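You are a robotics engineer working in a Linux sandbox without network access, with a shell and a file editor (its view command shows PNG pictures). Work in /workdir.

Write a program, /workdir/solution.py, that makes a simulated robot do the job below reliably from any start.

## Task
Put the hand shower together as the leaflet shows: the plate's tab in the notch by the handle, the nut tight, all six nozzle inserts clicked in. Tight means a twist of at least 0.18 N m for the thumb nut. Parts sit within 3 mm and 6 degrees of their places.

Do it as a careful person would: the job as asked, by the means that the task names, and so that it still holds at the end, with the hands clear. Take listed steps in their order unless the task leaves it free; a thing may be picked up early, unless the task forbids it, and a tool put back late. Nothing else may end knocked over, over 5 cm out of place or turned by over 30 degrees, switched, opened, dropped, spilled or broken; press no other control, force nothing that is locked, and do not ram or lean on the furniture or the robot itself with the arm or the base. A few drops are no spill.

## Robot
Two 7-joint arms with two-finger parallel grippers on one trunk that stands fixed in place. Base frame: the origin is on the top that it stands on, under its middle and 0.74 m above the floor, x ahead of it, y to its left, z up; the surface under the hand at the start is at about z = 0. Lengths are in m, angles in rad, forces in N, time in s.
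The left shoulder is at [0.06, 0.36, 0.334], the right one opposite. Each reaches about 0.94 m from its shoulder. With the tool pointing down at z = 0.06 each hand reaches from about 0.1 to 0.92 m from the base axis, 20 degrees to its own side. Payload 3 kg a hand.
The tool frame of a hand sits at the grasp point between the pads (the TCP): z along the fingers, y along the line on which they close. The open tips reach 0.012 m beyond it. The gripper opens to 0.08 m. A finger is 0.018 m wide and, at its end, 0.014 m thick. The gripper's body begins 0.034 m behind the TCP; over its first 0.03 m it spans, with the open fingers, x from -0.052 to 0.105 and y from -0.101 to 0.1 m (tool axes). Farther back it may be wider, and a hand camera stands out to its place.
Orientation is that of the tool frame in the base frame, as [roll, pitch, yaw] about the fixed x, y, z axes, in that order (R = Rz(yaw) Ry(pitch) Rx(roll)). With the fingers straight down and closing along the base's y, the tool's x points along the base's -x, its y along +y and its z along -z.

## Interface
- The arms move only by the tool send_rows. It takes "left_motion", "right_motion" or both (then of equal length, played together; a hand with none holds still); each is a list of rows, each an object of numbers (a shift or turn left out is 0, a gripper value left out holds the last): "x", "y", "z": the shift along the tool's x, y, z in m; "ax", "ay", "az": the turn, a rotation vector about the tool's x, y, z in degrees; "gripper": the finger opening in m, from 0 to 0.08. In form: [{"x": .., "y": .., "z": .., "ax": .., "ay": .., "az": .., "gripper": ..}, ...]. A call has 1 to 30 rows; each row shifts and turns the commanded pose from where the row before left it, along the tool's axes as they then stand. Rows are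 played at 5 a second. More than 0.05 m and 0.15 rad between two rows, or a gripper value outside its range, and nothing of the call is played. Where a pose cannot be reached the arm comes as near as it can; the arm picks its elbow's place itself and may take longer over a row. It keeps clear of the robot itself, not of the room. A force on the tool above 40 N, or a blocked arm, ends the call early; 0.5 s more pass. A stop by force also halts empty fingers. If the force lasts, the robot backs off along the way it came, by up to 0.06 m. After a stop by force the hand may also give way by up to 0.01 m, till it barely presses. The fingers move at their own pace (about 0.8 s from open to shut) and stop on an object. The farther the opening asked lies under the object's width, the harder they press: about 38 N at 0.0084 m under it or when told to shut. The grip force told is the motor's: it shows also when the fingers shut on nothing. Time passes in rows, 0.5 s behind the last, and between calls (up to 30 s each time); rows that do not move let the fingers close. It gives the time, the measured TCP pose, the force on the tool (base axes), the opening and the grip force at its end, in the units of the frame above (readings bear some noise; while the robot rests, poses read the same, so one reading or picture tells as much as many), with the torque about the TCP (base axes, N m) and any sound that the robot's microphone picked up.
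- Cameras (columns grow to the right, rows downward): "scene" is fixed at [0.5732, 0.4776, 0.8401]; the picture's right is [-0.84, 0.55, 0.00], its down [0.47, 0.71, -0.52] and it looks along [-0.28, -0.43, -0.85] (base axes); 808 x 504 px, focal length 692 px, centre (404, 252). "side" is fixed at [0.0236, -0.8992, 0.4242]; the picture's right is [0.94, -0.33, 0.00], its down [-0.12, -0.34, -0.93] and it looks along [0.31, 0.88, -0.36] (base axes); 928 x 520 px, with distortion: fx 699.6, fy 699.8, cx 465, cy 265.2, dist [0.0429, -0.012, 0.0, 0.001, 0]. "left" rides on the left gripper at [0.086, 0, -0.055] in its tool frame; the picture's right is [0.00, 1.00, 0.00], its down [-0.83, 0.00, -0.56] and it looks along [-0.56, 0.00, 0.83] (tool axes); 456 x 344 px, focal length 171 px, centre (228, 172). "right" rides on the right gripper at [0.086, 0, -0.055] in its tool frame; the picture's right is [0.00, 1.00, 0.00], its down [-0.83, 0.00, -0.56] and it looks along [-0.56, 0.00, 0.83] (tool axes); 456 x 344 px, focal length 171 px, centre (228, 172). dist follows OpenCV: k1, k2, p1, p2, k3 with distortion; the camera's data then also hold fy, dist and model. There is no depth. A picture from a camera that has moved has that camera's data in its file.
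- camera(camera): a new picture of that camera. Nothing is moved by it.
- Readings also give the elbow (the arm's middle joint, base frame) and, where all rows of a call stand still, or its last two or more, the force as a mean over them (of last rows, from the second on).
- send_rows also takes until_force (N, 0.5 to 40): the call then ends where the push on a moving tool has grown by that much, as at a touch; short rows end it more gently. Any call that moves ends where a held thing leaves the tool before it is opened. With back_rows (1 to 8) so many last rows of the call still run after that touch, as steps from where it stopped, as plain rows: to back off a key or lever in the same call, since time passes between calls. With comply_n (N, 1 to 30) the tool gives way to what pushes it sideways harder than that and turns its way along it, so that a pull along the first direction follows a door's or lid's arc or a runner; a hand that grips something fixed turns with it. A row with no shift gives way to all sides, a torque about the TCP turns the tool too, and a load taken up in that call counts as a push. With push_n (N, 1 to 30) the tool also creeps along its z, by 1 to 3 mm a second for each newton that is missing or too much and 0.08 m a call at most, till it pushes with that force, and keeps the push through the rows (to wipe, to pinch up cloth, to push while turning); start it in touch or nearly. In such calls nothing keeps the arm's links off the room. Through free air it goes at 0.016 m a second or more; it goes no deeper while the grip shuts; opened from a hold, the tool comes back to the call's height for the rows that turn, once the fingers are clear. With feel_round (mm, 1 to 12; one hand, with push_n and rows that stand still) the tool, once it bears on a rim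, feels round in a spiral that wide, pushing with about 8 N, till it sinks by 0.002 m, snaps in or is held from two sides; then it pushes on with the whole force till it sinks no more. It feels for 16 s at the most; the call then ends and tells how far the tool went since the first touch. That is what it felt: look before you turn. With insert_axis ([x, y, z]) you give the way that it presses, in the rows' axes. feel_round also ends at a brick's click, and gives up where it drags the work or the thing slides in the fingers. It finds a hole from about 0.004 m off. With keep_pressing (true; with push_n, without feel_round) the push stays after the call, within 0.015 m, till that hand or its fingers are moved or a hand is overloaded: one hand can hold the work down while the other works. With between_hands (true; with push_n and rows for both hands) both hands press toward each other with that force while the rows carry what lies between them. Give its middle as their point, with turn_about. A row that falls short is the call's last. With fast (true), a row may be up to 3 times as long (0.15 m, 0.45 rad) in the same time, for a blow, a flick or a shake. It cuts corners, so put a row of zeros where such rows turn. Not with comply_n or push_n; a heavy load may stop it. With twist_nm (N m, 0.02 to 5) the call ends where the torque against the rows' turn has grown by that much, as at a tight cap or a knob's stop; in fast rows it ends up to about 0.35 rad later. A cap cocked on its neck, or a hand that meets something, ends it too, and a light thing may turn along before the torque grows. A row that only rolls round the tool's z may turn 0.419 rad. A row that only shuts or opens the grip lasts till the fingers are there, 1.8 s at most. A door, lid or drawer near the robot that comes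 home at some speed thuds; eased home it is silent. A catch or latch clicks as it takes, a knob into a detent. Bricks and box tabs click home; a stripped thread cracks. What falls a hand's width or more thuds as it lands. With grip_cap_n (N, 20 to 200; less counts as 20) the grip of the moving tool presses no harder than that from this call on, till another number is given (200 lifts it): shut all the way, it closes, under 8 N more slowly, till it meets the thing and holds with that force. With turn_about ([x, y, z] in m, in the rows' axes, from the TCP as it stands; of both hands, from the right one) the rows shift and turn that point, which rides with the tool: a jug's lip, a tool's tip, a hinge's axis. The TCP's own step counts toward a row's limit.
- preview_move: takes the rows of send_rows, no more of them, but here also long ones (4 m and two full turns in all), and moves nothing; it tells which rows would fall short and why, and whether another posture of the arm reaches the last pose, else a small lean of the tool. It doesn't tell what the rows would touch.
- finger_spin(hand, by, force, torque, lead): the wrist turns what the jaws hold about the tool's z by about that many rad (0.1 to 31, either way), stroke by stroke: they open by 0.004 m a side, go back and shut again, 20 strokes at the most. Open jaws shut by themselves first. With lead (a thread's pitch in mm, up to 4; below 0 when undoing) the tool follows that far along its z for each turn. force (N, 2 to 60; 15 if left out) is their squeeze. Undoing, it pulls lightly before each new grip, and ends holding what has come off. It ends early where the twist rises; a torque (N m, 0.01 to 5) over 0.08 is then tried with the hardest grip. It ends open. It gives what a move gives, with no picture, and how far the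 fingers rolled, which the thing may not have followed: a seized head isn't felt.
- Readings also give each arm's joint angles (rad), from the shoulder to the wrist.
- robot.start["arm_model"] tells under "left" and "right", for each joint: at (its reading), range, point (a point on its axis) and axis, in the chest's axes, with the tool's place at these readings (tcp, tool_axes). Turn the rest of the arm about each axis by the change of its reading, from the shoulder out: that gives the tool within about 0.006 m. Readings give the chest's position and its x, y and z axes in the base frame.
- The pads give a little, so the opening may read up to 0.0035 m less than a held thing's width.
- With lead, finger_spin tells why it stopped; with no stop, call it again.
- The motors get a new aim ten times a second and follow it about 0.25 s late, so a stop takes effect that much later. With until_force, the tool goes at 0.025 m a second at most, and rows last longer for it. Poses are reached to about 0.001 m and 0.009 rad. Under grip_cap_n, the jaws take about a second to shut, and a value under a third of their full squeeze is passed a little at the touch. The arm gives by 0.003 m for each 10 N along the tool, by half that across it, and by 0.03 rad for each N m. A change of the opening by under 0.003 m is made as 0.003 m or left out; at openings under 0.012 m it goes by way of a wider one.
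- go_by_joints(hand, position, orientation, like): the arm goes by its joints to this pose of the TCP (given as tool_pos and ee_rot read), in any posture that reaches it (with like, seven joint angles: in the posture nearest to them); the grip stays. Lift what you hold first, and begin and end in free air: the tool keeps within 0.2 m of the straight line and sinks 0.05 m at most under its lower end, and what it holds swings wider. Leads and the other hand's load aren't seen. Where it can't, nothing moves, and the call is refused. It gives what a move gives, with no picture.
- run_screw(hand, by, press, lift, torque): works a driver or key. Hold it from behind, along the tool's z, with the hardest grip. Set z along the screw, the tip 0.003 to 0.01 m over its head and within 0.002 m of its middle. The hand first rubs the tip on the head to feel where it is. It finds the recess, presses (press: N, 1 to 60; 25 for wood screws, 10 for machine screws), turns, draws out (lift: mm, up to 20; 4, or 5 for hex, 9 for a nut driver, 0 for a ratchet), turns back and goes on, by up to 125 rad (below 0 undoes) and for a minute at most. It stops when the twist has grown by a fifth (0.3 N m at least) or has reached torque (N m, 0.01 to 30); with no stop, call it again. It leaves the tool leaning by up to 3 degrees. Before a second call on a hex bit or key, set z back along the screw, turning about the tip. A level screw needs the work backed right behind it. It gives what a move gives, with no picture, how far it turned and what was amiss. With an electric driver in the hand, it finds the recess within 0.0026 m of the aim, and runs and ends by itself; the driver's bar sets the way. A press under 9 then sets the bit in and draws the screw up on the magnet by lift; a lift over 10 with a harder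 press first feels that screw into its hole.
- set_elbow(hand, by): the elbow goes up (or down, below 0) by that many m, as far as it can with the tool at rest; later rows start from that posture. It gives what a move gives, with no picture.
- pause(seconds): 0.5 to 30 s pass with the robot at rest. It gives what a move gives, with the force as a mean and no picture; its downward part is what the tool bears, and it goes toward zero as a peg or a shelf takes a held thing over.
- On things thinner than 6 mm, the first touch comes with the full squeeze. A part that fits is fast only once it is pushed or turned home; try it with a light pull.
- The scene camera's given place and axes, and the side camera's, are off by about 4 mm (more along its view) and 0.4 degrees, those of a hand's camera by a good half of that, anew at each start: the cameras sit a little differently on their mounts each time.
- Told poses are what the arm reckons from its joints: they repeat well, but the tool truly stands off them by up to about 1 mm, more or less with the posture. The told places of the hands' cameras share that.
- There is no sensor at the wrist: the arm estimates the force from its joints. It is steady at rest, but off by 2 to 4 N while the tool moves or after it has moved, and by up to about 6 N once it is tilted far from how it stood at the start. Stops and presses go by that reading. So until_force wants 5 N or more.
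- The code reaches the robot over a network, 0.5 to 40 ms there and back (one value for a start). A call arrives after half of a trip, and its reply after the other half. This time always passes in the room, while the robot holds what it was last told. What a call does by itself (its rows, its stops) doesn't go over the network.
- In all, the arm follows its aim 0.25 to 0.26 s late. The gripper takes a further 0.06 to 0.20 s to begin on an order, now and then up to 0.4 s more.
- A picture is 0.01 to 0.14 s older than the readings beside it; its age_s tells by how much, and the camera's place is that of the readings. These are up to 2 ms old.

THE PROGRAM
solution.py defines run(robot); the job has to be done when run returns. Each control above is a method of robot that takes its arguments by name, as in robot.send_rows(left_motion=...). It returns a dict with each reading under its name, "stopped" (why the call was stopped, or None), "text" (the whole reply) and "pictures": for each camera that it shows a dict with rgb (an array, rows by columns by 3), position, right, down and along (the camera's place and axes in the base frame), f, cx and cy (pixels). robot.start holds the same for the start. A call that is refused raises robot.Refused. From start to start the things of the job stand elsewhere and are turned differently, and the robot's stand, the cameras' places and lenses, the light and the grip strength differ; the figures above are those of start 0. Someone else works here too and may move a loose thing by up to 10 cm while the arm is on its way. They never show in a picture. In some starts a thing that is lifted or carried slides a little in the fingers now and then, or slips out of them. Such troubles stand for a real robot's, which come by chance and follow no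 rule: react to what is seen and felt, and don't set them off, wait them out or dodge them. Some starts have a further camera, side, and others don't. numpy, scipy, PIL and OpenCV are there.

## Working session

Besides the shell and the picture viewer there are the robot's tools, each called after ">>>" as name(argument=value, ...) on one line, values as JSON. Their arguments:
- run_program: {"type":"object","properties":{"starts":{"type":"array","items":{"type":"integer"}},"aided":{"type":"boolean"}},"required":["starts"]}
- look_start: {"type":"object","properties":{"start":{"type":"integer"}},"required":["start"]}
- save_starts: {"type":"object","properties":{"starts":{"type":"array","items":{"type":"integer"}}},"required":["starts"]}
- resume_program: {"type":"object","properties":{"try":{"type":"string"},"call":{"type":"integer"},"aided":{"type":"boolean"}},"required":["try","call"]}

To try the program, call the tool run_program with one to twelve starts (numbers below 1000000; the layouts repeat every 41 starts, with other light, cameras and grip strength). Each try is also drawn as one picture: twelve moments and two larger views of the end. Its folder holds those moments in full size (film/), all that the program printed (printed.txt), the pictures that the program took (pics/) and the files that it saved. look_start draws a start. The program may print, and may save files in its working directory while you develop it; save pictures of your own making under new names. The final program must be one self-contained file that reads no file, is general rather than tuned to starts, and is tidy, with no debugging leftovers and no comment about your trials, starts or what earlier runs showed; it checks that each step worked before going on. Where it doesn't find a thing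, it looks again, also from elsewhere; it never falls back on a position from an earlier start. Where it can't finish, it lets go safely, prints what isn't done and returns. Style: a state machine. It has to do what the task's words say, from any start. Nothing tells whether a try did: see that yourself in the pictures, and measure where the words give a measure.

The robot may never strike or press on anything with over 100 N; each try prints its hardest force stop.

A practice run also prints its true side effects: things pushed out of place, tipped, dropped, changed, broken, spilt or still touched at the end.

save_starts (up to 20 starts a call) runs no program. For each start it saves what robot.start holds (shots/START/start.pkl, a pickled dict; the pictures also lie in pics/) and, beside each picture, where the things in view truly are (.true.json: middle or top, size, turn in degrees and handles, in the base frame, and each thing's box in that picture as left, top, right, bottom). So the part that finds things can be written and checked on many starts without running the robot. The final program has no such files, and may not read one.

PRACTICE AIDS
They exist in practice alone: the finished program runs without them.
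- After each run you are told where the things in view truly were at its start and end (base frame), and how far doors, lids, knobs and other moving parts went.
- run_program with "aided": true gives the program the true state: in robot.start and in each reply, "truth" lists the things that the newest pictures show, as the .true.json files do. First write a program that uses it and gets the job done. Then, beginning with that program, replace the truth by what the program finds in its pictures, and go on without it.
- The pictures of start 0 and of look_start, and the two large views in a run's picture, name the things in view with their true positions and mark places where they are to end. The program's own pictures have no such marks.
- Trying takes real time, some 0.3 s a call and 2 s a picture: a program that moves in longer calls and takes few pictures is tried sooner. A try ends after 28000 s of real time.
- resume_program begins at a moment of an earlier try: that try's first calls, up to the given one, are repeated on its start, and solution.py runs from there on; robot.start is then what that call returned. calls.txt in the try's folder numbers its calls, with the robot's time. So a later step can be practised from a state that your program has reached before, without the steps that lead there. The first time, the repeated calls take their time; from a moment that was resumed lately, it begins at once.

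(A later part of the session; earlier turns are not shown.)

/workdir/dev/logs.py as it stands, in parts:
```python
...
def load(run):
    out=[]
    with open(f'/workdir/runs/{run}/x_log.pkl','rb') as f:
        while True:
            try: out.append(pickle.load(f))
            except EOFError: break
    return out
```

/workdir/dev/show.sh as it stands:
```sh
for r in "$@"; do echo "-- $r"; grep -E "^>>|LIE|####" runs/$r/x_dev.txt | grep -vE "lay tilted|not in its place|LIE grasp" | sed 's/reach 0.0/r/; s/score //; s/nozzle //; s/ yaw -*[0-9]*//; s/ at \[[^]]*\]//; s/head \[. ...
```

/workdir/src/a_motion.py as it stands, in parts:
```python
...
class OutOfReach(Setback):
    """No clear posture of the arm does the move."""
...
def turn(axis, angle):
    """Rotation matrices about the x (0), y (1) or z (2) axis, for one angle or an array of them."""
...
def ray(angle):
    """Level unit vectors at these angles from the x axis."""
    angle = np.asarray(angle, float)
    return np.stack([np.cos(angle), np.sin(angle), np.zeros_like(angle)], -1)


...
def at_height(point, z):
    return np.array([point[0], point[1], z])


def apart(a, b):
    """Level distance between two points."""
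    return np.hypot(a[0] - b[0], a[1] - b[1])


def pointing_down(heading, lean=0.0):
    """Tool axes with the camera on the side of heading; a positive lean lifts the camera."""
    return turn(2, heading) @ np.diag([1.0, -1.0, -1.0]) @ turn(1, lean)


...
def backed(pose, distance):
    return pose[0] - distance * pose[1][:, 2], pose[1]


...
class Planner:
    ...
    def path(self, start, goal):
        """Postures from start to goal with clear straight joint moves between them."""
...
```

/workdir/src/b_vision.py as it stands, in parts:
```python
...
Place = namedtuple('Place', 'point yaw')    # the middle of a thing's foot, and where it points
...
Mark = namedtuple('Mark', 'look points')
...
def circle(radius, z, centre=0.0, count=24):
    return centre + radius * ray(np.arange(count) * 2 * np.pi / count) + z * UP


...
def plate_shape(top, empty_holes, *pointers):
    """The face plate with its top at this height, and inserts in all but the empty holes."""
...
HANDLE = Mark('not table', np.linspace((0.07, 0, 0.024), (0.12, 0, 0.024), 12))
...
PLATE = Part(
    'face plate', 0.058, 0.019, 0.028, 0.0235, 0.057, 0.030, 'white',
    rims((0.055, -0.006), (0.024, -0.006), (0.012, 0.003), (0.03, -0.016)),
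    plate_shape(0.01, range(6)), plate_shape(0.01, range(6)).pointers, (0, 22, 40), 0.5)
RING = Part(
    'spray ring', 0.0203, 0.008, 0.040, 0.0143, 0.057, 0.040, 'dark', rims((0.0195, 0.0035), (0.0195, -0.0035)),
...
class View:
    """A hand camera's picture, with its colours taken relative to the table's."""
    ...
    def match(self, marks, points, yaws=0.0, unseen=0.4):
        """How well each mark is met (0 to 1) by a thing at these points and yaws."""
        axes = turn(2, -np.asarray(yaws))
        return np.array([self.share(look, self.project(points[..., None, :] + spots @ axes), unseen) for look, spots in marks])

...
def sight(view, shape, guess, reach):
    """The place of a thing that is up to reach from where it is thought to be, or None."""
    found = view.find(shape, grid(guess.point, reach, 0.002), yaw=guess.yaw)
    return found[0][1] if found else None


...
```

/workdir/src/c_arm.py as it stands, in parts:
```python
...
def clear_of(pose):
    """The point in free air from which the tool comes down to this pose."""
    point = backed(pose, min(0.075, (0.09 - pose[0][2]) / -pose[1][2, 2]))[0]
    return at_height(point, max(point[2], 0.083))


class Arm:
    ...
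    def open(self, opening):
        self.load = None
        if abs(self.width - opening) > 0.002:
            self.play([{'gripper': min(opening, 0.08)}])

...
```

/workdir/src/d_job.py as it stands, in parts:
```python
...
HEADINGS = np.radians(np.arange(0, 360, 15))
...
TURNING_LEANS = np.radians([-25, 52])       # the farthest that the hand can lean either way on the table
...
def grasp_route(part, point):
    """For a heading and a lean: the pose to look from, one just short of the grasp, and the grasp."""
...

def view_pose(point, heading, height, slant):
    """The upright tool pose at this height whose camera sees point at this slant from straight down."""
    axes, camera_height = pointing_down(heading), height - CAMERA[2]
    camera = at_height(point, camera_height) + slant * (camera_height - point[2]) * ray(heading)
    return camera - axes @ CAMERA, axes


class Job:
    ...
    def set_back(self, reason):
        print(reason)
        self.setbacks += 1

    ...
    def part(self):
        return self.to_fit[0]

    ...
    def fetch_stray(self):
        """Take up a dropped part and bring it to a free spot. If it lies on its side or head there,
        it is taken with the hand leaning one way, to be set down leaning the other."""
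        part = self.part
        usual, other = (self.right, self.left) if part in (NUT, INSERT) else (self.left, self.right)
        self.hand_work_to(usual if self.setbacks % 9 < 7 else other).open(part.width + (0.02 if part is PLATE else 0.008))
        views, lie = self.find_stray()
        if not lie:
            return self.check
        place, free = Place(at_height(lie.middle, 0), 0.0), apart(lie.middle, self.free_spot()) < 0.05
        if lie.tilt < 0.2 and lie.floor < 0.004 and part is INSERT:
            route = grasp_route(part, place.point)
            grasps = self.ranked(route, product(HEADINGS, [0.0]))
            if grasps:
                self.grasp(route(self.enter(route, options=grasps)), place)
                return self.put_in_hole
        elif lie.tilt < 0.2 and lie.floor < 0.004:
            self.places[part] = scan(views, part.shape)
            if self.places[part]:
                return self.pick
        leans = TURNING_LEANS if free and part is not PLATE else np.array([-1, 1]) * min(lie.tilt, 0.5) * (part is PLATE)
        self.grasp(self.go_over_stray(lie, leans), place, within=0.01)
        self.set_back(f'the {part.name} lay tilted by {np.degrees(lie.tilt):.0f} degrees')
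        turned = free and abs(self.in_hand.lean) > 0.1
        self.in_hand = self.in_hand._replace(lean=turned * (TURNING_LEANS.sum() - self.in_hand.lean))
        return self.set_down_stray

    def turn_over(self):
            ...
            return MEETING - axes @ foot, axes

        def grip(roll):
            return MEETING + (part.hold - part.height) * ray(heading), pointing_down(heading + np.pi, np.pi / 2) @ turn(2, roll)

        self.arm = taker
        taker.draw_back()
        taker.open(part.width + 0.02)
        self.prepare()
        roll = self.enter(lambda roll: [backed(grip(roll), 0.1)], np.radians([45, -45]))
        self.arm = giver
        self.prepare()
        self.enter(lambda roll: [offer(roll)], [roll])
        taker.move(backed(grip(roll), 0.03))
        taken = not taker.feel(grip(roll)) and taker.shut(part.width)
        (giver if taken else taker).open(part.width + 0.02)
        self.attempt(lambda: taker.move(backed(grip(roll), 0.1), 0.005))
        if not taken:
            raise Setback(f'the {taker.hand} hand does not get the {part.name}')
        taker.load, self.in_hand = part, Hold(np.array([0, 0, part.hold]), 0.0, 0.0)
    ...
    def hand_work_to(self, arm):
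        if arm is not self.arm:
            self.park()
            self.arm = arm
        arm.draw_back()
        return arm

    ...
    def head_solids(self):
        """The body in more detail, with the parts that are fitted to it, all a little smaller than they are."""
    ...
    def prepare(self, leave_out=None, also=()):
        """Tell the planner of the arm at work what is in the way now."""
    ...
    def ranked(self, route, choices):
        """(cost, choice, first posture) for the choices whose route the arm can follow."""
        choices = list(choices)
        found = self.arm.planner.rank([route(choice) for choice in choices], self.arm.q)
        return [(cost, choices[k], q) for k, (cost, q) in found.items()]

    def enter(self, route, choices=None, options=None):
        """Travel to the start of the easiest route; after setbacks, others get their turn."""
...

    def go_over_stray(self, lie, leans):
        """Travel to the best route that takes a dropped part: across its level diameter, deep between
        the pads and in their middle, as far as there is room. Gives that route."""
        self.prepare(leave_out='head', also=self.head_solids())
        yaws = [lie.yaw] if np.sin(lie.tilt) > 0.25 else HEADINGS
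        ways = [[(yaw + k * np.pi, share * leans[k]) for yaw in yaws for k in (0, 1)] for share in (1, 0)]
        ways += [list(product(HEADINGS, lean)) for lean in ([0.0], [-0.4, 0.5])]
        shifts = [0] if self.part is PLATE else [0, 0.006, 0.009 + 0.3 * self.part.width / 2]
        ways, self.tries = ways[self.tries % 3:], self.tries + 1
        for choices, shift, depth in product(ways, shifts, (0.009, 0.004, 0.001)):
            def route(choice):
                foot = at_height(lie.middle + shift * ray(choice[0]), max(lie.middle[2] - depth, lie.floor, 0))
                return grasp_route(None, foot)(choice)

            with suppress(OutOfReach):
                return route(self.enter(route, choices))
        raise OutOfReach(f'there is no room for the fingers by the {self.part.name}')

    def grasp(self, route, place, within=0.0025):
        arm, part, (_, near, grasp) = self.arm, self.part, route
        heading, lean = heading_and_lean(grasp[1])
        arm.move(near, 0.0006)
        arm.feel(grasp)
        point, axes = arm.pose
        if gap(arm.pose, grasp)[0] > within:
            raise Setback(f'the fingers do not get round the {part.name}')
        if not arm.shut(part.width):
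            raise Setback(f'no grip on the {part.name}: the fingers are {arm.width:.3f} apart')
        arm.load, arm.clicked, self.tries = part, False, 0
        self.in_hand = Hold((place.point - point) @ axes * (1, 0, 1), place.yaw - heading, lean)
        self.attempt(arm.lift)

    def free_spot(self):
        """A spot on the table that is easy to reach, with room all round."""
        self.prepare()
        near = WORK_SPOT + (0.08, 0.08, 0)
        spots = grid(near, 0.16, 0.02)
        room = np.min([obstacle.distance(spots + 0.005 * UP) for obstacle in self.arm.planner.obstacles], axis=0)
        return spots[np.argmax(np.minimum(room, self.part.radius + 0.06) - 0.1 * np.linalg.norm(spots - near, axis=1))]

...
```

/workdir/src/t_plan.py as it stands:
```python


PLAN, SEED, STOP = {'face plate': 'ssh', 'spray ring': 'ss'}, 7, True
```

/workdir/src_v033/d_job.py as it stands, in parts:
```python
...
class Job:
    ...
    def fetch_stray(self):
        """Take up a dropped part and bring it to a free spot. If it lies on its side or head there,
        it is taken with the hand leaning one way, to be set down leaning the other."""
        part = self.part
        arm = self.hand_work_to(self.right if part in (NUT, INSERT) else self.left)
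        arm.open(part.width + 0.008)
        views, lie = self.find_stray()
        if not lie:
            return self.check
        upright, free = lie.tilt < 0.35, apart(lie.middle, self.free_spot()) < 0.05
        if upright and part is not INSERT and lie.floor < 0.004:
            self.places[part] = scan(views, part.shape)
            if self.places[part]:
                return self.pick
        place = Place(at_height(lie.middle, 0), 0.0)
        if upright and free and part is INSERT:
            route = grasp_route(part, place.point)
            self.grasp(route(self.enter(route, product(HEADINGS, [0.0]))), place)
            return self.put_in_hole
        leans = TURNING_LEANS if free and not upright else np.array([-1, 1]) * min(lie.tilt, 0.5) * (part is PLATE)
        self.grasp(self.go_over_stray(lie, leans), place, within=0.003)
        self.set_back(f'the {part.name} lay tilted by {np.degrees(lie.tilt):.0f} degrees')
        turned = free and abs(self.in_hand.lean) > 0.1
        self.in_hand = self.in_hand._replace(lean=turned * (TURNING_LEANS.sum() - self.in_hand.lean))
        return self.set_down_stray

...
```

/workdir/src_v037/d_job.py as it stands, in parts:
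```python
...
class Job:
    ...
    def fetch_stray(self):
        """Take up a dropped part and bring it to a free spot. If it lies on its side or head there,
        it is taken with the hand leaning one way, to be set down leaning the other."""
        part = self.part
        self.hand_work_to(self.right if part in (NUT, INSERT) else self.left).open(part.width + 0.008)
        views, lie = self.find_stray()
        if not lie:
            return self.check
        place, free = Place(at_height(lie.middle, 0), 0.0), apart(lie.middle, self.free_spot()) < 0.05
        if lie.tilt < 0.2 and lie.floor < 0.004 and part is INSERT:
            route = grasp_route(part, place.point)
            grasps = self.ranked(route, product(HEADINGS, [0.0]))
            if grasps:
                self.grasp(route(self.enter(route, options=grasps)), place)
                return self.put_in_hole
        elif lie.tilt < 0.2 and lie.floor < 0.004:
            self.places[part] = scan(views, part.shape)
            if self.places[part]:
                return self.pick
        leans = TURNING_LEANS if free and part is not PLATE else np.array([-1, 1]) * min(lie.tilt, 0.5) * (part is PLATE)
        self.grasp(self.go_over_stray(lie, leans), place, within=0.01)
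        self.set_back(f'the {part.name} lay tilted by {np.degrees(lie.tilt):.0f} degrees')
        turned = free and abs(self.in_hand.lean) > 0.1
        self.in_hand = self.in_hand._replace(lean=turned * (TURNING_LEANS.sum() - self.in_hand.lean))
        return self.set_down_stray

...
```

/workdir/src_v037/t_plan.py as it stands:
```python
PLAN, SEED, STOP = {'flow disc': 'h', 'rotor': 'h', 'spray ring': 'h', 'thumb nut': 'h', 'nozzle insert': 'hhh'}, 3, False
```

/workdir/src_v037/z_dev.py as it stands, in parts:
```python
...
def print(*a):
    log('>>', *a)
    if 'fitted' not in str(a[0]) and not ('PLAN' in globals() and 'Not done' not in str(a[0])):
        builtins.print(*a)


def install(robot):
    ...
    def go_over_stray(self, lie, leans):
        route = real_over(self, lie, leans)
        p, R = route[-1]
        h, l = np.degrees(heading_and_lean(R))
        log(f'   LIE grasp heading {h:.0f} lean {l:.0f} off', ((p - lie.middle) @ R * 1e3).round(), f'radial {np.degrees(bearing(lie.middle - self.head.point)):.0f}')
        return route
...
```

>>> run_program(starts=[5,22,31], aided=true)

```text
start 5: the program ran to its end; ended at 1275 s after 1161 calls; force stops 0; side effects: hs dial is still touched; picture: runs/041_start5/film.png
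truly, at the start (base frame, m): shower body middle [0.233, -0.307, 0.028], turned -85.0 degrees; flow disc middle [0.258, -0.046, 0.005], turned -105.0 degrees; rotor middle [0.113, 0.033, 0.006], turned -76.0 degrees; face plate middle [0.402, 0.017, 0.01], turned -86.0 degrees; spray ring middle [0.221, 0.071, 0.004], turned -105.0 degrees; nozzle insert middle [0.349, -0.375, 0.015], turned -90.0 degrees; nozzle insert middle [0.349, -0.43, 0.015], turned -90.0 degrees; nozzle insert middle [0.349, -0.485, 0.015], turned -90.0 degrees; nozzle insert middle [0.401, -0.375, 0.015], turned -90.0 degrees; nozzle insert middle [0.401, -0.43, 0.015], turned -90.0 degrees; nozzle insert middle [0.401, -0.485, 0.015], turned -90.0 degrees; thumb nut middle [0.122, -0.49, 0.006], turned -108.0 degrees; leaflet middle [0.586, -0.193, 0.133], turned -91.0 degrees
truly, at the end (base frame, m): shower body middle [0.235, -0.307, 0.028], turned -89.0 degrees; flow disc middle [0.234, -0.234, 0.017], turned -152.0 degrees; rotor middle [0.235, -0.234, 0.027], turned -172.0 degrees; face plate middle [0.234, -0.238, 0.04], turned -89.0 degrees; spray ring middle [0.38, 0.191, 0.079], turned -125.0 degrees; nozzle insert middle [0.349, -0.375, 0.015], turned -90.0 degrees; nozzle insert middle [0.349, -0.43, 0.015], turned -90.0 degrees; nozzle insert middle [0.349, -0.485, 0.015], turned -90.0 degrees; nozzle insert middle [0.401, -0.375, 0.015], turned -90.0 degrees; nozzle insert middle [0.401, -0.43, 0.015], turned -90.0 degrees; nozzle insert middle [0.401, -0.485, 0.015], turned -90.0 degrees; thumb nut middle [0.122, -0.49, 0.006], turned -108.0 degrees; leaflet middle [0.586, -0.193, 0.133], turned -91.0 degrees

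start 22: the program ran to its end; ended at 757 s after 584 calls; force stops 0; side effects: hs dial is still touched; picture: runs/041_start22/film.png
truly, at the start (base frame, m): shower body middle [0.19, -0.191, 0.028], turned -96.0 degrees; flow disc middle [0.161, 0.045, 0.005], turned -130.0 degrees; rotor middle [0.173, 0.146, 0.006], turned -91.0 degrees; face plate middle [0.35, -0.003, 0.01], turned -71.0 degrees; spray ring middle [0.296, 0.161, 0.004], turned -75.0 degrees; nozzle insert middle [0.349, -0.325, 0.015], turned -90.0 degrees; nozzle insert middle [0.349, -0.38, 0.015], turned -90.0 degrees; nozzle insert middle [0.349, -0.435, 0.015], turned -90.0 degrees; nozzle insert middle [0.401, -0.325, 0.015], turned -90.0 degrees; nozzle insert middle [0.401, -0.38, 0.015], turned -90.0 degrees; nozzle insert middle [0.401, -0.435, 0.015], turned -90.0 degrees; thumb nut middle [0.186, -0.366, 0.006], turned -73.0 degrees; leaflet middle [0.571, -0.022, 0.133], turned -82.0 degrees
truly, at the end (base frame, m): shower body middle [0.19, -0.191, 0.028], turned -95.0 degrees; face plate middle [0.195, -0.121, 0.04], turned -95.0 degrees; spray ring middle [0.403, 0.119, 0.08], turned 129.0 degrees; nozzle insert middle [0.349, -0.325, 0.015], turned -90.0 degrees; nozzle insert middle [0.349, -0.38, 0.015], turned -90.0 degrees; nozzle insert middle [0.349, -0.435, 0.015], turned -90.0 degrees; nozzle insert middle [0.401, -0.325, 0.015], turned -90.0 degrees; nozzle insert middle [0.401, -0.38, 0.015], turned -90.0 degrees; nozzle insert middle [0.401, -0.435, 0.015], turned -90.0 degrees; thumb nut middle [0.186, -0.366, 0.006], turned -73.0 degrees; leaflet middle [0.571, -0.022, 0.133], turned -82.0 degrees

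start 31: the program ran to its end; ended at 541 s after 437 calls; force stops 0; side effects: none; picture: runs/041_start31/film.png
truly, at the start (base frame, m): shower body middle [0.207, -0.247, 0.028], turned -90.0 degrees; flow disc middle [0.148, -0.025, 0.005], turned -104.0 degrees; rotor middle [0.232, 0.023, 0.006], turned -83.0 degrees; face plate middle [0.334, -0.001, 0.01], turned -82.0 degrees; spray ring middle [0.333, 0.142, 0.004], turned -118.0 degrees; nozzle insert middle [0.349, -0.375, 0.015], turned -90.0 degrees; nozzle insert middle [0.349, -0.43, 0.015], turned -90.0 degrees; nozzle insert middle [0.349, -0.485, 0.015], turned -90.0 degrees; nozzle insert middle [0.401, -0.375, 0.015], turned -90.0 degrees; nozzle insert middle [0.401, -0.43, 0.015], turned -90.0 degrees; nozzle insert middle [0.401, -0.485, 0.015], turned -90.0 degrees; thumb nut middle [0.13, -0.454, 0.006], turned -122.0 degrees; leaflet middle [0.568, -0.159, 0.133], turned -90.0 degrees
truly, at the end (base frame, m): shower body middle [0.206, -0.246, 0.028], turned -93.0 degrees; flow disc middle [0.209, -0.173, 0.017], turned -137.0 degrees; rotor middle [0.21, -0.173, 0.027], turned -126.0 degrees; face plate middle [0.126, -0.227, 0.026], turned -103.0 degrees; spray ring middle [0.333, 0.142, 0.004], turned -118.0 degrees; nozzle insert middle [0.349, -0.375, 0.015], turned -90.0 degrees; nozzle insert middle [0.349, -0.43, 0.015], turned -90.0 degrees; nozzle insert middle [0.349, -0.485, 0.015], turned -90.0 degrees; nozzle insert middle [0.401, -0.375, 0.015], turned -90.0 degrees; nozzle insert middle [0.401, -0.43, 0.015], turned -90.0 degrees; nozzle insert middle [0.401, -0.485, 0.015], turned -90.0 degrees; thumb nut middle [0.13, -0.454, 0.006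], turned -122.0 degrees
Not done: face plate, spray ring, thumb nut, nozzle insert, nozzle insert, nozzle insert, nozzle insert, nozzle insert, nozzle insert
```

```bash
cd /workdir; N=300 bash dev/show.sh 041_start5 041_start22 041_start31 | cut -c1-100 | grep -v "disc fitted\|rotor fitted" | head -90
```

```text
-- 041_start5
#### drop s of face plate 
>> the shower head is not in sight
 LIE 42+3 white r75 0.91 tilt 20 | true off [ 2 0 -6] tilt 23 h 27
>> fetch_stray: no grip on the face plate: 0.000 apart
>> the shower head is not in sight
 LIE 55+3 white r75 0.92 tilt 20 | true off [ 4 1 -3] tilt 23 h 43
>> fetch_stray: the fingers do not get round the face plate
>> the shower head is not in sight
 LIE 66+3 white r75 0.90 tilt 19 | true off [ 4 1 -4] tilt 23 h 43
>> fetch_stray: the fingers do not get round the face plate
>> the shower head is not in sight
 LIE 78+3 white r75 0.91 tilt 19 | true off [ 3 2 -4] tilt 23 h 43
>> fetch_stray: the fingers do not get round the face plate
>> the shower head is not in sight
 LIE 91+3 white r75 0.90 tilt 20 | true off [ 4 2 -4] tilt 23 h 42
>> fetch_stray: the fingers do not get round the face plate
>> the shower head is not in sight
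 LIE 103+3 white r75 0.91 tilt 19 | true off [ 3 1 -4] tilt 23 h 43
>> fetch_stray: the fingers do not get round the face plate
>> the shower head is not in sight
 LIE 115+3 white r75 0.91 tilt 21 | true off [ 4 2 -8] tilt 23 h 42
 LIE 118+4 white r3 0.90 tilt 2 | true off [ 4 -1 -8] tilt 0 h 450
#### drop s of face plate 
>> the shower head is not in sight
 LIE 145+3 white r75 0.90 tilt 22 | true off [-1 -1 -7] tilt 23 h 50
 LIE 148+4 white r3 0.94 tilt 0 | true off [ 3 2 -7] tilt 0 h 453
>> the face plate left the fingers
 LIE 158+4 white r3 0.94 tilt 0 | true off [ 3 1 -7] tilt 0 h 449
#### drop h of face plate 
 LIE 168+4 white r3 0.80 tilt 18 | true off [ 2 -2 -6] tilt 22 h 91
 LIE 172+4 white r3 0.95 tilt 0 | true off [ 3 -1 -7] tilt 0 h 449
>> face plate fitted
#### drop s of spray ring 
 LIE 187+4 dark r75 0.77 tilt 16 | true off [0 2 2] tilt 15 h 26
 LIE 191+4 dark r3 0.66 tilt 90 | true off [-89 99 30] tilt 15 h 26
 LIE 195+4 dark r3 0.67 tilt 90 | true off [-156 100 30] tilt 15 h 26
 LIE 199+2 dark r3 0.69 tilt 58 | true off [ 205 -230 30] tilt 15 h 26
 LIE 201+4 dark r3 0.86 tilt 0 | true off [ 0 0 -1] tilt 0 h 448
#### drop s of spray ring 
 LIE 212+4 dark r75 0.71 tilt 0 | true off [-1 1 -2] tilt 16 h 26
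 LIE 216+4 dark r3 0.68 tilt 90 | true off [-95 141 30] tilt 16 h 26
 LIE 220+4 dark r3 0.67 tilt 90 | true off [-160 149 29] tilt 16 h 26
 LIE 224+2 dark r3 0.63 tilt 90 | true off [ 197 -196 29] tilt 16 h 26
 LIE 226+4 dark r3 0.84 tilt 0 | true off [-1 1 -1] tilt 0 h 449
-- 041_start22
#### drop s of face plate 
 LIE 26+4 white r75 0.90 tilt 5 | true off [-1 -2 -7] tilt 9 h 37
 LIE 30+4 white r3 0.93 tilt 0 | true off [ 5 3 -7] tilt 0 h 434
#### drop s of face plate 
>> the shower head is not in sight
 LIE 59+4 white r75 0.89 tilt 20 | true off [ 2 -3 -6] tilt 23 h 42
 LIE 63+4 white r3 0.93 tilt 0 | true off [ 4 3 -7] tilt 0 h 431
#### drop h of face plate 
 LIE 73+4 white r3 0.92 tilt 19 | true off [-2 3 -7] tilt 22 h 90
 LIE 77+4 white r3 0.93 tilt 0 | true off [-2 -1 -7] tilt 0 h 426
>> face plate fitted
#### drop s of spray ring 
 LIE 92+4 dark r75 0.77 tilt 16 | true off [1 0 1] tilt 15 h 24
 LIE 96+4 dark r3 0.61 tilt 90 | true off [-2 10 -9] tilt 15 h 24
 LIE 100+4 dark r3 0.65 tilt 90 | true off [-168 167 29] tilt 15 h 24
 LIE 104+4 dark r3 0.66 tilt 90 | true off [-227 171 30] tilt 15 h 24
 LIE 108+4 dark r3 0.83 tilt 3 | true off [ 0 1 -2] tilt 0 h 351
#### drop s of spray ring 
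 LIE 119+4 dark r75 0.78 tilt 17 | true off [ 1 -1 0] tilt 16 h 25
 LIE 123+4 dark r3 0.66 tilt 90 | true off [-140 166 30] tilt 16 h 25
 LIE 127+4 dark r3 0.66 tilt 90 | true off [-197 167 30] tilt 16 h 25
 LIE 131+4 dark r3 0.63 tilt 90 | true off [-141 219 30] tilt 16 h 25
 LIE 135+4 dark r3 0.83 tilt 6 | true off [ 1 1 -3] tilt 0 h 349
>> pick: no grip on the spray ring: 0.000 apart
>> pick: the spray ring is no longer there
-- 041_start31
#### drop s of face plate 
>> the shower head is not in sight
 LIE 39+4 white r75 0.90 tilt 20 | true off [ 1 -2 -6] tilt 23 h 46
>> fetch_stray: no grip on the face plate: 0.000 apart
 LIE 44+4 white r75 0.92 tilt 20 | true off [ 0 -3 -7] tilt 24 h 81
>> fetch_stray: no grip on the face plate: 0.000 apart
 LIE 54+4 white r75 0.88 tilt 19 | true off [-2 -2 -9] tilt 22 h 92
>> fetch_stray: the fingers do not get round the face plate
 LIE 63+4 white r75 0.82 tilt 14 | true off [ 0 -4 -4] tilt 21 h 95
>> fetch_stray: the fingers do not get round the face plate
 LIE 67+2 white r3 0.93 tilt 20 | true off [ -3 -10 -13] tilt 21 h 96
>> fetch_stray: there is no room for the fingers by the face plate
 LIE 69+2 white r3 0.92 tilt 22 | true off [ -3 -9 -11] tilt 21 h 96
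>> fetch_stray: there is no room for the fingers by the face plate
 LIE 76+4 white r75 0.82 tilt 14 | true off [ 0 -3 -5] tilt 21 h 96
>> fetch_stray: the fingers do not get round the face plate
 LIE 86+4 white r75 0.82 tilt 14 | true off [ 0 -4 -5] tilt 21 h 97
>> fetch_stray: the fingers do not get round the face plate
```

```bash
cd /workdir; for r in 5 22 31; do grep -E "LIE|>> fetch|until_force': 10" runs/041_start$r/x_dev.txt | awk '/LIE [0-9].*white/{l=$0} /LIE grasp/{if(l!=""){print l; print; f=1}} f&&/note/{print substr($0,1,100);f=0;l=""} />> fetch/{print}' | sed 's/reach 0.0/r/; s/score //;s/note left send_rows {.until_force.: 10}//; s/| true.*//; s/fetch_stray: //;s/  */ /g' | tr '\n' ' ' | sed 's/ LIE \([0-9]\)/\n\1/g; s/LIE grasp//g; s/white r[0-9]* //g; s/\[[-0-9., ]*\] w 0.*\(>>\)/\1/' | cut -c1-190 | head -9; echo; done
```

```text
42+3 0.91 at [ 202 -222 59] tilt 20 yaw 152    heading 180 lean 0 off [ 0. 0. -4.] radial 154  250.4 [ 0.2024 -0.2219 0.0696] >> the fingers do not get round the face plate 
115+3 0.91 at [ 183 -229 54] tilt 21 yaw 179    heading -15 lean -23 off [-1. 0. -7.] radial 172  note right send_rows {'until_force': 10} 621.6 [ 0.1843 -0.2296 0.0619] [-1.9, 2.8, 10.5] w 
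145+3 0.90 at [ 264 -270 51] tilt 22 yaw -46    heading -46 lean -22 off [-1. 0. -7.] radial -45  777.7 [ 0.2654 -0.2712 0.0577] [0.5, -0.7, 0.0] w 0.0 
168+4 0.80 at [ 306 -177 34] tilt 18 yaw 41    heading 41 lean -18 off [-1. -0. -6.] radial 39  908.6 [ 0.308 -0.1764 0.0418] [0.5, 2.2, 5.8] w 0.04 
172+4 0.95 at [380 191 17] tilt 0 yaw -30    heading -64 lean 0 off [ 0. 0. -4.] radial -50  1082.1 [ 0.2522 -0.2568 0.0525] [-1.1, -0.5, 2.8] w 0 


26+4 0.90 at [185 -82 50] tilt 5 yaw 88    heading -45 lean -5 off [-0. -0. -5.] radial 106  152.6 [ 0.185 -0.083 0.0571] [0.2, 0.5, 6.7] w 0.04 
59+4 0.89 at [181 -76 52] tilt 20 yaw 101    heading -79 lean 20 off [ 1. 0. -6.] radial 109  279.2 [ 0.1813 -0.0751 0.0587] [0.1, -0.3, 0.5] w 0.0 
73+4 0.92 at [ 109 -136 34] tilt 19 yaw -168    heading 12 lean 19 off [ 1. -0. -6.] radial -169  371.8 [ 0.1071 -0.1356 0.0411] [-1.9, -2.5, 2.7] w 0. 
77+4 0.93 at [379 267 17] tilt 0 yaw 29    heading 44 lean 0 off [ 0. 0. -4.] radial -134  546.1 [ 0.1765 -0.1373 0.0533] [0.3, -1.8, 0.6] w 0.0 


39+4 0.90 at [ 165 -196 50] tilt 20 yaw -151    heading 0 lean -23 off [-1. 0. -7.] radial -153  180.7 [ 0.1693 -0.1963 0.0651] >> the fingers do not get round the face plate 
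```

```bash
cd /workdir; for r in 5 31; do grep -E "LIE|until_force': 10" runs/041_start$r/x_dev.txt | awk '/LIE [0-9].*white/{l=$0} /LIE grasp/{if(l!=""){printf "%s %s", l, $0; f=1}} f&&/note/{print substr($0,1,90);f=0;l=""}' | sed 's/reach 0.0/r/; s/score //;s/note left send_rows {.until_force.: 10}//; s/| true.*head//; s/LIE//g;s/white//;s/  */ /g' | cut -c1-170 | head -8; echo; done
```

```text
 42+3 r75 0.91 at [ 202 -222 59] tilt 20 yaw 152 ing 180 lean 0 off [ 0. 0. -4.] radial 154 250.4 [ 0.2024 -0.2219 0.0696] [-1.0, 1.0, 
 55+3 r75 0.92 at [ 182 -227 49] tilt 20 yaw 173 ing 30 lean -23 off [-1. -0. -7.] radial 170 310.0 [ 0.1888 -0.2247 0.0699] [-1.2, -0.1,
 66+3 r75 0.90 at [ 182 -226 50] tilt 19 yaw 171 ing -75 lean 29 off [ 2. 0. -7.] radial 169 359.3 [ 0.1801 -0.2183 0.0683] [-3.0, 0.3, 
 78+3 r75 0.91 at [ 183 -230 50] tilt 19 yaw 171 ing 30 lean -23 off [-1. -0. -7.] radial 174 426.1 [ 0.1901 -0.227 0.0699] [-0.1, -0.4,
 91+3 r75 0.90 at [ 182 -231 50] tilt 20 yaw 173 ing 45 lean -23 off [-1. -0. -7.] radial 175 498.7 [ 0.1882 -0.2277 0.0704] [-0.8, -1.6,
 103+3 r75 0.91 at [ 183 -229 50] tilt 19 yaw 164 ing 30 lean -23 off [-1. -0. -7.] radial 172 550.4 [ 0.1893 -0.2271 0.0681] [-1.3, -1.0,
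 115+3 r75 0.91 at [ 183 -229 54] tilt 21 yaw 179 ing -15 lean -23 off [-1. 0. -7.] radial 172 note right send_rows {'until_force': 10} 621.6 [ 0.1843 -0.2296 0.0619] [-1
 145+3 r75 0.90 at [ 264 -270 51] tilt 22 yaw -46 ing -46 lean -22 off [-1. 0. -7.] radial -45 777.7 [ 0.2654 -0.2712 0.0577] [0.5, -0.7, 

 39+4 r75 0.90 at [ 165 -196 50] tilt 20 yaw -151 ing 0 lean -23 off [-1. 0. -7.] radial -153 180.7 [ 0.1693 -0.1963 0.0651] [1.0, -0.7, 
 44+4 r75 0.92 at [ 134 -209 36] tilt 20 yaw -157 ing 45 lean -23 off [-1. -0. -7.] radial -155 215.4 [ 0.1364 -0.207 0.0516] [0.5, -0.7, 
 54+4 r75 0.88 at [ 131 -219 36] tilt 19 yaw 213 ing 75 lean -23 off [-1. 0. -7.] radial -150 284.8 [ 0.1324 -0.2121 0.0565] [0.4, -2.1, 
 63+4 r75 0.82 at [ 127 -219 31] tilt 14 yaw -165 ing 75 lean -14 off [-0. 0. -6.] radial -151 335.4 [ 0.1277 -0.2149 0.0553] [0.5, -1.9, 
 76+4 r75 0.82 at [ 127 -222 31] tilt 14 yaw 196 ing 45 lean -14 off [-0. -0. -6.] radial -149 416.7 [ 0.1299 -0.2207 0.0476] [-0.5, -1.6,
 86+4 r75 0.82 at [ 127 -222 31] tilt 14 yaw -166 ing 60 lean -14 off [-0. 0. -6.] radial -149 470.1 [ 0.1288 -0.2202 0.0497] [0.4, -0.7, 
 94+4 r75 0.81 at [ 126 -224 31] tilt 14 yaw -165 ing 45 lean -14 off [-0. -0. -6.] radial -149 532.1 [ 0.1286 -0.2225 0.0471] [0.3, -2.4, 
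```

```bash
cd /workdir; python3 - <<'E'
p='src/d_job.py';s=open(p).read()
s=s.replace(".open(part.width + (0.02 if part is PLATE else 0.008))",".open(part.width + 0.008)")
s=s.replace("""        leans = TURNING_LEANS if free and part is not PLATE else np.array([-1, 1]) * min(lie.tilt, 0.5) * (part is PLATE)
        self.grasp(self.go_over_stray(lie, leans), place, within=0.01)
        self.set_back(f'the {part.name} lay tilted by {np.degrees(lie.tilt):.0f} degrees')
        turned = free and abs(self.in_hand.lean) > 0.1
        self.in_hand = self.in_hand._replace(lean=turned * (TURNING_LEANS.sum() - self.in_hand.lean))
""","""        to_turn = part is not PLATE and apart(lie.middle, self.free_spot()) < 0.05
        self.grasp(self.go_over_stray(lie, to_turn), place, within=0.01)
        self.set_back(f'the {part.name} lay tilted by {np.degrees(lie.tilt):.0f} degrees')
        turned = to_turn and abs(self.in_hand.lean) > 0.1
        self.in_hand = self.in_hand._replace(lean=turned * (TURNING_LEANS.sum() - self.in_hand.lean))
""")
s=s.replace("        place, free = Place(at_height(lie.middle, 0), 0.0), apart(lie.middle, self.free_spot()) < 0.05\n","        place = Place(at_height(lie.middle, 0), 0.0)\n")
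s=s.replace("""            route = grasp_route(part, place.point)
            grasps = self.ranked(route, product(HEADINGS, [0.0]))
""","""            self.prepare()
            route = grasp_route(part, place.point)
            grasps = self.ranked(route, product(HEADINGS, [0.0]))
""")
old=s[s.index("    def go_over_stray(self"):s.index("    def grasp(self, route")]
s=s.replace(old,'''    def go_over_stray(self, lie, to_turn):
        """Travel to the best route to a dropped part for which one of the arms has room; gives that route."""
        part, self.tries = self.part, self.tries + 1
        for arm in (self.arm, self.other_arm):
            self.hand_work_to(arm).open(part.width + (0.02 if part is PLATE else 0.008))
            self.prepare(leave_out='head', also=self.head_solids())
            for route, choices in plate_routes(lie) if part is PLATE else stray_routes(part, lie, to_turn, self.tries):
                with suppress(OutOfReach):
                    return route(self.enter(route, choices))
        raise OutOfReach(f'there is no room for the fingers by the {part.name}')

''')
s=s.replace('''def view_pose(point''','''def stray_routes(part, lie, to_turn, tries):
    """Routes to a dropped part, with their choices, the best first: across its level diameter, deep
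    between the pads and in their middle. Every third try begins with the other directions."""
    yaws = [lie.yaw] if np.sin(lie.tilt) > 0.25 else HEADINGS
    ways = [[(yaw + k * np.pi, to_turn * TURNING_LEANS[k]) for yaw in yaws for k in (0, 1)],
            list(product(HEADINGS, [0.0])), list(product(HEADINGS, [-0.4, 0.5]))]
    shifts = 0, 0.006, 0.009 + 0.3 * part.width / 2
    for choices, shift, depth in product(ways[tries % 3 == 0:], shifts, (0.009, 0.004, 0.001)):
        foot = at_height(lie.middle, max(lie.middle[2] - depth, lie.floor, 0))
        yield lambda choice: grasp_route(None, foot + shift * ray(choice[0]))(choice), choices


def plate_routes(lie):
    """Routes to the boss of a dropped plate, with their choices: along its axis, else across its level diameter."""
    level = lie.yaw + np.radians([0, 20, -20, 180, 160, 200])
    for share, headings in ((1, HEADINGS), (0.5, level), (0, level)):
        def route(heading):
            axes = turn(2, lie.yaw) @ turn(1, share * lie.tilt) @ pointing_down(heading - lie.yaw)
            grasp = backed((lie.middle, axes), 0.006)
            return [(clear_of(grasp), pointing_down(heading)), backed(grasp, 0.03), grasp]
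        yield route, headings


def view_pose(point''',1)
open(p,'w').write(s)
p='src/z_dev.py';s=open(p).read()
open(p,'w').write(s)
E
python3 - <<'E'
import numpy as np
exec(''.join(open(f'/workdir/src/{f}.py').read() for f in ('a_motion','b_vision','c_arm','d_job')))
for z in (.02,.05,.06,.075):
    g=(np.array([.3,0,z]),turn(1,.4)@pointing_down(0)); print(clear_of(g),backed(g,.03)[0])
E
```

```text
[0.32920638 0.         0.08907957] [0.31168255 0.         0.04763183]
[0.31691173 0.         0.09      ] [0.31168255 0.         0.07763183]
[0.3126838 0.        0.09     ] [0.31168255 0.         0.08763183]
[0.3063419 0.        0.09     ] [0.31168255 0.         0.10263183]
```

```bash
cd /workdir; python3 - <<'E'
p='src/d_job.py';s=open(p).read()
s=s.replace("return [(clear_of(grasp), pointing_down(heading)), backed(grasp, 0.03), grasp]","return [(backed(grasp, 0.07)[0], pointing_down(heading)), backed(grasp, 0.03), grasp]")
open(p,'w').write(s)
E
printf "\n\nPLAN, SEED, STOP = {'face plate': 'sshh'}, 7, True\n" > src/t_plan.py; bash dev/mk.sh dev "t_plan.py t_stress.py"
cat > dev/pl.sh <<'E'
for r in "$@"; do echo "-- $r"; grep -E "LIE|####|>> (fetch|set|Not|put|pick|lift)" runs/$r/x_dev.txt | sed 's/reach 0.0/r/; s/score //;s/ at \[[^]]*\]//; s/head \[.*//; s/true off.*\] //; s/from head/h/; s/LIE grasp heading/\t@/;s/ off \[.*//;s/fetch_stray: //;s/ the face plate//;s/  */ /g' | tr '\n' ' ' | sed 's/ LIE /\n/g; s/ ####/\n####/g; s/white //g' | cut -c1-130; echo; done
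E
```

```text
(no output)
```

>>> run_program(starts=[5,31,8], aided=true)

```text
start 5: the program ran to its end; ended at 1449 s after 1247 calls; force stops 0; side effects: none; picture: runs/042_start5/film.png
truly, at the start (base frame, m): shower body middle [0.233, -0.307, 0.028], turned -85.0 degrees; flow disc middle [0.258, -0.046, 0.005], turned -105.0 degrees; rotor middle [0.113, 0.033, 0.006], turned -76.0 degrees; face plate middle [0.402, 0.017, 0.01], turned -86.0 degrees; spray ring middle [0.221, 0.071, 0.004], turned -105.0 degrees; nozzle insert middle [0.349, -0.375, 0.015], turned -90.0 degrees; nozzle insert middle [0.349, -0.43, 0.015], turned -90.0 degrees; nozzle insert middle [0.349, -0.485, 0.015], turned -90.0 degrees; nozzle insert middle [0.401, -0.375, 0.015], turned -90.0 degrees; nozzle insert middle [0.401, -0.43, 0.015], turned -90.0 degrees; nozzle insert middle [0.401, -0.485, 0.015], turned -90.0 degrees; thumb nut middle [0.122, -0.49, 0.006], turned -108.0 degrees; leaflet middle [0.586, -0.193, 0.133], turned -91.0 degrees
truly, at the end (base frame, m): shower body middle [0.292, -0.328, 0.028], turned -86.0 degrees; flow disc middle [0.287, -0.256, 0.017], turned 135.0 degrees; rotor middle [0.287, -0.255, 0.027], turned 180.0 degrees; face plate middle [0.246, -0.245, 0.046], turned -24.0 degrees; spray ring middle [0.38, 0.191, 0.004], turned -170.0 degrees; nozzle insert middle [0.349, -0.375, 0.015], turned -90.0 degrees; nozzle insert middle [0.349, -0.43, 0.015], turned -90.0 degrees; nozzle insert middle [0.349, -0.485, 0.015], turned -90.0 degrees; nozzle insert middle [0.401, -0.375, 0.015], turned -90.0 degrees; nozzle insert middle [0.401, -0.43, 0.015], turned -90.0 degrees; nozzle insert middle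 [0.401, -0.485, 0.015], turned -90.0 degrees; thumb nut middle [0.122, -0.49, 0.006], turned -108.0 degrees
Not done: spray ring, thumb nut, nozzle insert, nozzle insert, nozzle insert, nozzle insert, nozzle insert, nozzle insert

start 31: the program ran to its end; ended at 643 s after 511 calls; force stops 0; side effects: hs plate is still touched; picture: runs/042_start31/film.png
truly, at the start (base frame, m): shower body middle [0.207, -0.247, 0.028], turned -90.0 degrees; flow disc middle [0.148, -0.025, 0.005], turned -104.0 degrees; rotor middle [0.232, 0.023, 0.006], turned -83.0 degrees; face plate middle [0.334, -0.001, 0.01], turned -82.0 degrees; spray ring middle [0.333, 0.142, 0.004], turned -118.0 degrees; nozzle insert middle [0.349, -0.375, 0.015], turned -90.0 degrees; nozzle insert middle [0.349, -0.43, 0.015], turned -90.0 degrees; nozzle insert middle [0.349, -0.485, 0.015], turned -90.0 degrees; nozzle insert middle [0.401, -0.375, 0.015], turned -90.0 degrees; nozzle insert middle [0.401, -0.43, 0.015], turned -90.0 degrees; nozzle insert middle [0.401, -0.485, 0.015], turned -90.0 degrees; thumb nut middle [0.13, -0.454, 0.006], turned -122.0 degrees; leaflet middle [0.568, -0.159, 0.133], turned -90.0 degrees
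truly, at the end (base frame, m): shower body middle [0.261, -0.176, 0.028], turned -124.0 degrees; flow disc middle [0.302, -0.116, 0.017], turned -170.0 degrees; rotor middle [0.302, -0.116, 0.027], turned -161.0 degrees; face plate middle [0.462, 0.207, 0.076], turned -76.0 degrees; spray ring middle [0.333, 0.142, 0.004], turned -118.0 degrees; nozzle insert middle [0.349, -0.375, 0.015], turned -90.0 degrees; nozzle insert middle [0.349, -0.43, 0.015], turned -90.0 degrees; nozzle insert middle [0.349, -0.485, 0.015], turned -90.0 degrees; nozzle insert middle [0.401, -0.375, 0.015], turned -90.0 degrees; nozzle insert middle [0.401, -0.43, 0.015], turned -90.0 degrees; nozzle insert middle [0.401, -0.485, 0.015], turned -90.0 degrees; thumb nut middle [0.13, -0.454, 0.006], turned -122.0 degrees; leaflet middle [0.568, -0.159, 0.133], turned -90.0 degrees

start 8: the program ran to its end; ended at 544 s after 483 calls; force stops 0; side effects: hs plate is still touched; picture: runs/042_start8/film.png
truly, at the start (base frame, m): shower body middle [0.292, -0.308, 0.028], turned -81.0 degrees; flow disc middle [0.357, -0.068, 0.005], turned -93.0 degrees; rotor middle [0.319, 0.015, 0.006], turned -115.0 degrees; face plate middle [0.444, 0.063, 0.01], turned -94.0 degrees; spray ring middle [0.276, 0.083, 0.004], turned -103.0 degrees; nozzle insert middle [0.399, -0.375, 0.015], turned -90.0 degrees; nozzle insert middle [0.399, -0.43, 0.015], turned -90.0 degrees; nozzle insert middle [0.399, -0.485, 0.015], turned -90.0 degrees; nozzle insert middle [0.451, -0.375, 0.015], turned -90.0 degrees; nozzle insert middle [0.451, -0.43, 0.015], turned -90.0 degrees; nozzle insert middle [0.451, -0.485, 0.015], turned -90.0 degrees; thumb nut middle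 [0.317, -0.487, 0.006], turned -125.0 degrees; leaflet middle [0.606, -0.244, 0.133], turned -87.0 degrees
truly, at the end (base frame, m): shower body middle [0.293, -0.31, 0.028], turned -79.0 degrees; flow disc middle [0.279, -0.238, 0.017], turned -122.0 degrees; rotor middle [0.28, -0.238, 0.027], turned -160.0 degrees; face plate middle [0.383, 0.19, 0.076], turned -24.0 degrees; spray ring middle [0.276, 0.083, 0.004], turned -103.0 degrees; nozzle insert middle [0.399, -0.375, 0.015], turned -90.0 degrees; nozzle insert middle [0.399, -0.43, 0.015], turned -90.0 degrees; nozzle insert middle [0.399, -0.485, 0.015], turned -90.0 degrees; nozzle insert middle [0.451, -0.375, 0.015], turned -90.0 degrees; nozzle insert middle [0.451, -0.43, 0.015], turned -90.0 degrees; nozzle insert middle [0.451, -0.485, 0.015], turned -90.0 degrees; thumb nut middle [0.317, -0.487, 0.006], turned -125.0 degrees
```

```bash
cd /workdir; bash dev/pl.sh 042_start5 042_start31 042_start8 | head -70
```

```text
-- 042_start5
>> pick: no grip on the flow disc: the fingers are 0.000 apart >> pick: the flow disc is no longer there
#### drop s of face plate  
38+3 dark r75 0.76 tilt 16 yaw -199 | tilt 23 h 10 
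41+4 dark r3 0.68 tilt 90 yaw -93 | tilt 23 h 10 
45+4 dark r3 0.65 tilt 90 yaw -67 | tilt 23 h 10 
49+4 dark r3 0.66 tilt 90 yaw 217 | tilt 23 h 10  	@ -19 lean 0 >> the fingers do not get round the spray ring 
67+3 dark r75 0.76 tilt 20 yaw -205 | tilt 23 h 9 
71+3 dark r3 0.69 tilt 90 yaw -156 | tilt 23 h 9 
74+4 dark r3 0.65 tilt 61 yaw 104 | tilt 23 h 9 
78+4 dark r3 0.66 tilt 90 yaw 35 | tilt 23 h 9  	@ 0 lean 0 
82+4 dark r3 0.86 tilt 1 yaw 50 | tilt 0 h 451 >> put_on_stud: the spray ring does not go down 
101+4 dark r75 0.75 tilt 17 yaw -194 | tilt 23 h 6 
105+4 dark r3 0.62 tilt 90 yaw 40 | tilt 23 h 6 
109+4 dark r3 0.66 tilt 90 yaw 99 | tilt 23 h 6 
113+4 dark r3 0.67 tilt 55 yaw 80 | tilt 23 h 6  	@ -14 lean 0 
117+4 dark r3 0.87 tilt 0 yaw 83 | tilt 0 h 452 
135+3 dark r75 0.75 tilt 25 yaw 180 | tilt 23 h 8 
138+4 dark r3 0.61 tilt 0 yaw -205 | tilt 23 h 8 
142+4 dark r3 0.64 tilt 90 yaw 167 | tilt 23 h 8 
146+4 dark r3 0.66 tilt 90 yaw 11 | tilt 23 h 8  	@ -0 lean 0 >> set_down_stray: the spray ring left the fingers 
155+3 dark r75 0.76 tilt 0 yaw 48 | tilt 0 h 75 
158+4 dark r3 0.66 tilt 90 yaw -76 | tilt 0 h 75 
162+4 dark r3 0.66 tilt 56 yaw 77 | tilt 0 h 75 >> put_on_stud: the spray ring left the fingers 
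173+4 dark r3 0.87 tilt 0 yaw -146 | tilt 0 h 326 
194+3 dark r75 0.77 tilt 20 yaw -184 | tilt 23 h 8 
198+3 dark r75 0.75 tilt 19 yaw -203 | tilt 23 h 8 
201+4 dark r3 0.66 tilt 90 yaw -79 | tilt 23 h 8 
205+3 dark r3 0.67 tilt 59 yaw 59 | tilt 23 h 8  	@ -4 lean 0 
208+4 dark r3 0.85 tilt 2 yaw 55 | tilt 0 h 456 
224+4 dark r75 0.73 tilt 20 yaw -194 | tilt 23 h 10 
228+4 dark r3 0.64 tilt 90 yaw 30 | tilt 23 h 10 
232+3 dark r3 0.63 tilt 64 yaw -195 | tilt 23 h 10  	@ -14 lean 0 >> Not done: spray ring, thumb nut, nozzle insert, nozzle insert

-- 042_start31
#### drop s of face plate  
39+4 r75 0.89 tilt 19 yaw -151 | tilt 23 h 45 >> there is no room for the fingers by 
52+4 r75 0.89 tilt 19 yaw -151 | tilt 23 h 45 >> there is no room for the fingers by 
65+3 r75 0.90 tilt 21 yaw 197 | tilt 23 h 45  	@ -3 lean 0 
68+4 r3 0.93 tilt 0 yaw 158 | tilt 0 h 467
#### drop s of face plate  
81+4 r3 0.86 tilt 14 yaw 144 | tilt 16 h 142  	@ 1 lean 11 
85+4 r3 0.92 tilt 0 yaw 51 | tilt 0 h 358
#### drop h of face plate  
95+4 r3 0.96 tilt 0 yaw 95 | tilt 0 h 117
#### drop h of face plate  
105+4 r3 0.79 tilt 16 yaw -60 | tilt 21 h 93 
109+4 r3 0.78 tilt 14 yaw -55 | tilt 21 h 93 
113+4 r3 0.78 tilt 16 yaw -61 | tilt 21 h 93 
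118+4 r75 0.83 tilt 14 yaw -56 | tilt 21 h 92  	@ -60 lean -14 
122+4 r3 0.92 tilt 0 yaw 44 | tilt 0 h 362 

-- 042_start8
#### drop s of face plate  
41+4 r75 0.91 tilt 20 yaw -165 | tilt 23 h 43  	@ -5 lean 0 
45+4 r3 0.95 tilt 0 yaw -134 | tilt 0 h 438
#### drop s of face plate  
69+3 r75 0.89 tilt 19 yaw -15 | tilt 23 h 52  	@ 46 lean -9 
72+4 r3 0.96 tilt 0 yaw -142 | tilt 0 h 438
#### drop h of face plate  
82+3 r3 0.91 tilt 21 yaw 155 | tilt 23 h 83  	@ 17 lean 16 
85+4 r3 0.95 tilt 0 yaw 120 | tilt 0 h 438 >> put_on_stud: left the fingers 
94+4 r3 0.90 tilt 20 yaw 8 | tilt 22 h 87  	@ 15 lean -20 
98+4 r3 0.95 tilt 0 yaw -215 | tilt 0 h 441 
```

```bash
cd /workdir; python3 - <<'E'
p='src/d_job.py';s=open(p).read()
s=s.replace("for share, headings in ((1, HEADINGS), (0.5, level), (0, level)):","for share, headings in ((1, HEADINGS), (0.5, level), (0, level), (-0.7, level)):")
open(p,'w').write(s)
p='src/b_vision.py';s=open(p).read()
s=s.replace("plate_shape(0.01, range(6)), plate_shape(0.01, range(6)).pointers, (0, 22, 40), 0.5)","plate_shape(0.01, range(6)),\n    [Mark('warm', circle(0.0015, 0.026)), *plate_shape(0.01, range(6)).pointers], (0, 22, 40), 0.5)")
open(p,'w').write(s)
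E
cd dev; cat > k16.py <<'E'
from h4 import *
from multiprocessing import Pool
def one(run):
    L=logs.load(run);out=[]
    for e in L:
        if e['part']=='face plate' and e['stack'][0]=='look_at' or e['part']=='face plate' and e['stack'][0]=='find_head' and not e['load']:
            t=[t for t in e['truth'] or [] if t['name']=='face plate']
            v=View(e['pic'],e['mount']);g=Place(*e['head'])
            if t and apart(t[0]['centre'],g.point)<.06:
              for guess in (g,Place(at_height(t[0]['centre'],0),g.yaw)):
                h=sight(v,plate_shape(.04,range(6),HANDLE),guess,.015)
                if h: out.append((run,e['n'],round(t[0]['centre'][2]*1e3),t[0]['tilt'],v.match(PLATE.fitted,at_height(h.point,.03),h.yaw,.9).round(2)));break
    return out
runs=sorted(os.path.basename(r) for r in glob.glob('/workdir/runs/0[234]*') if os.path.exists(r+'/x_log.pkl') and os.path.basename(r)>'028')
with Pool(2) as P: R=sum(P.map(one,runs,1),[])
G=np.array([r[4] for r in R if r[2]==40 and r[3]<2]);print(len(G),np.sort(G,0)[:3])
for r in R:
    if not(r[2]==40 and r[3]<2):print(r)
E
timeout 560 python3 k16.py
```

```text
41 [[1.   1.   1.   0.91]
 [1.   1.   1.   1.  ]
 [1.   1.   1.   1.  ]]
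('039_start14', 115, 46, 23, array([0.  , 0.67, 1.  , 0.83], dtype=float32))
('039_start31', 58, 46, 23, array([0.  , 0.58, 1.  , 1.  ], dtype=float32))
('039_start31', 63, 46, 23, array([0.  , 0.59, 1.  , 1.  ], dtype=float32))
('040_start14', 65, 46, 23, array([0.  , 0.57, 0.6 , 0.84], dtype=float32))
('040_start14', 97, 46, 23, array([0.  , 0.59, 0.64, 1.  ], dtype=float32))
('040_start22', 149, 30, 4, array([0.14, 0.97, 1.  , 1.  ], dtype=float32))
('042_start31', 46, 44, 23, array([0.  , 0.65, 1.  , 0.86], dtype=float32))
```

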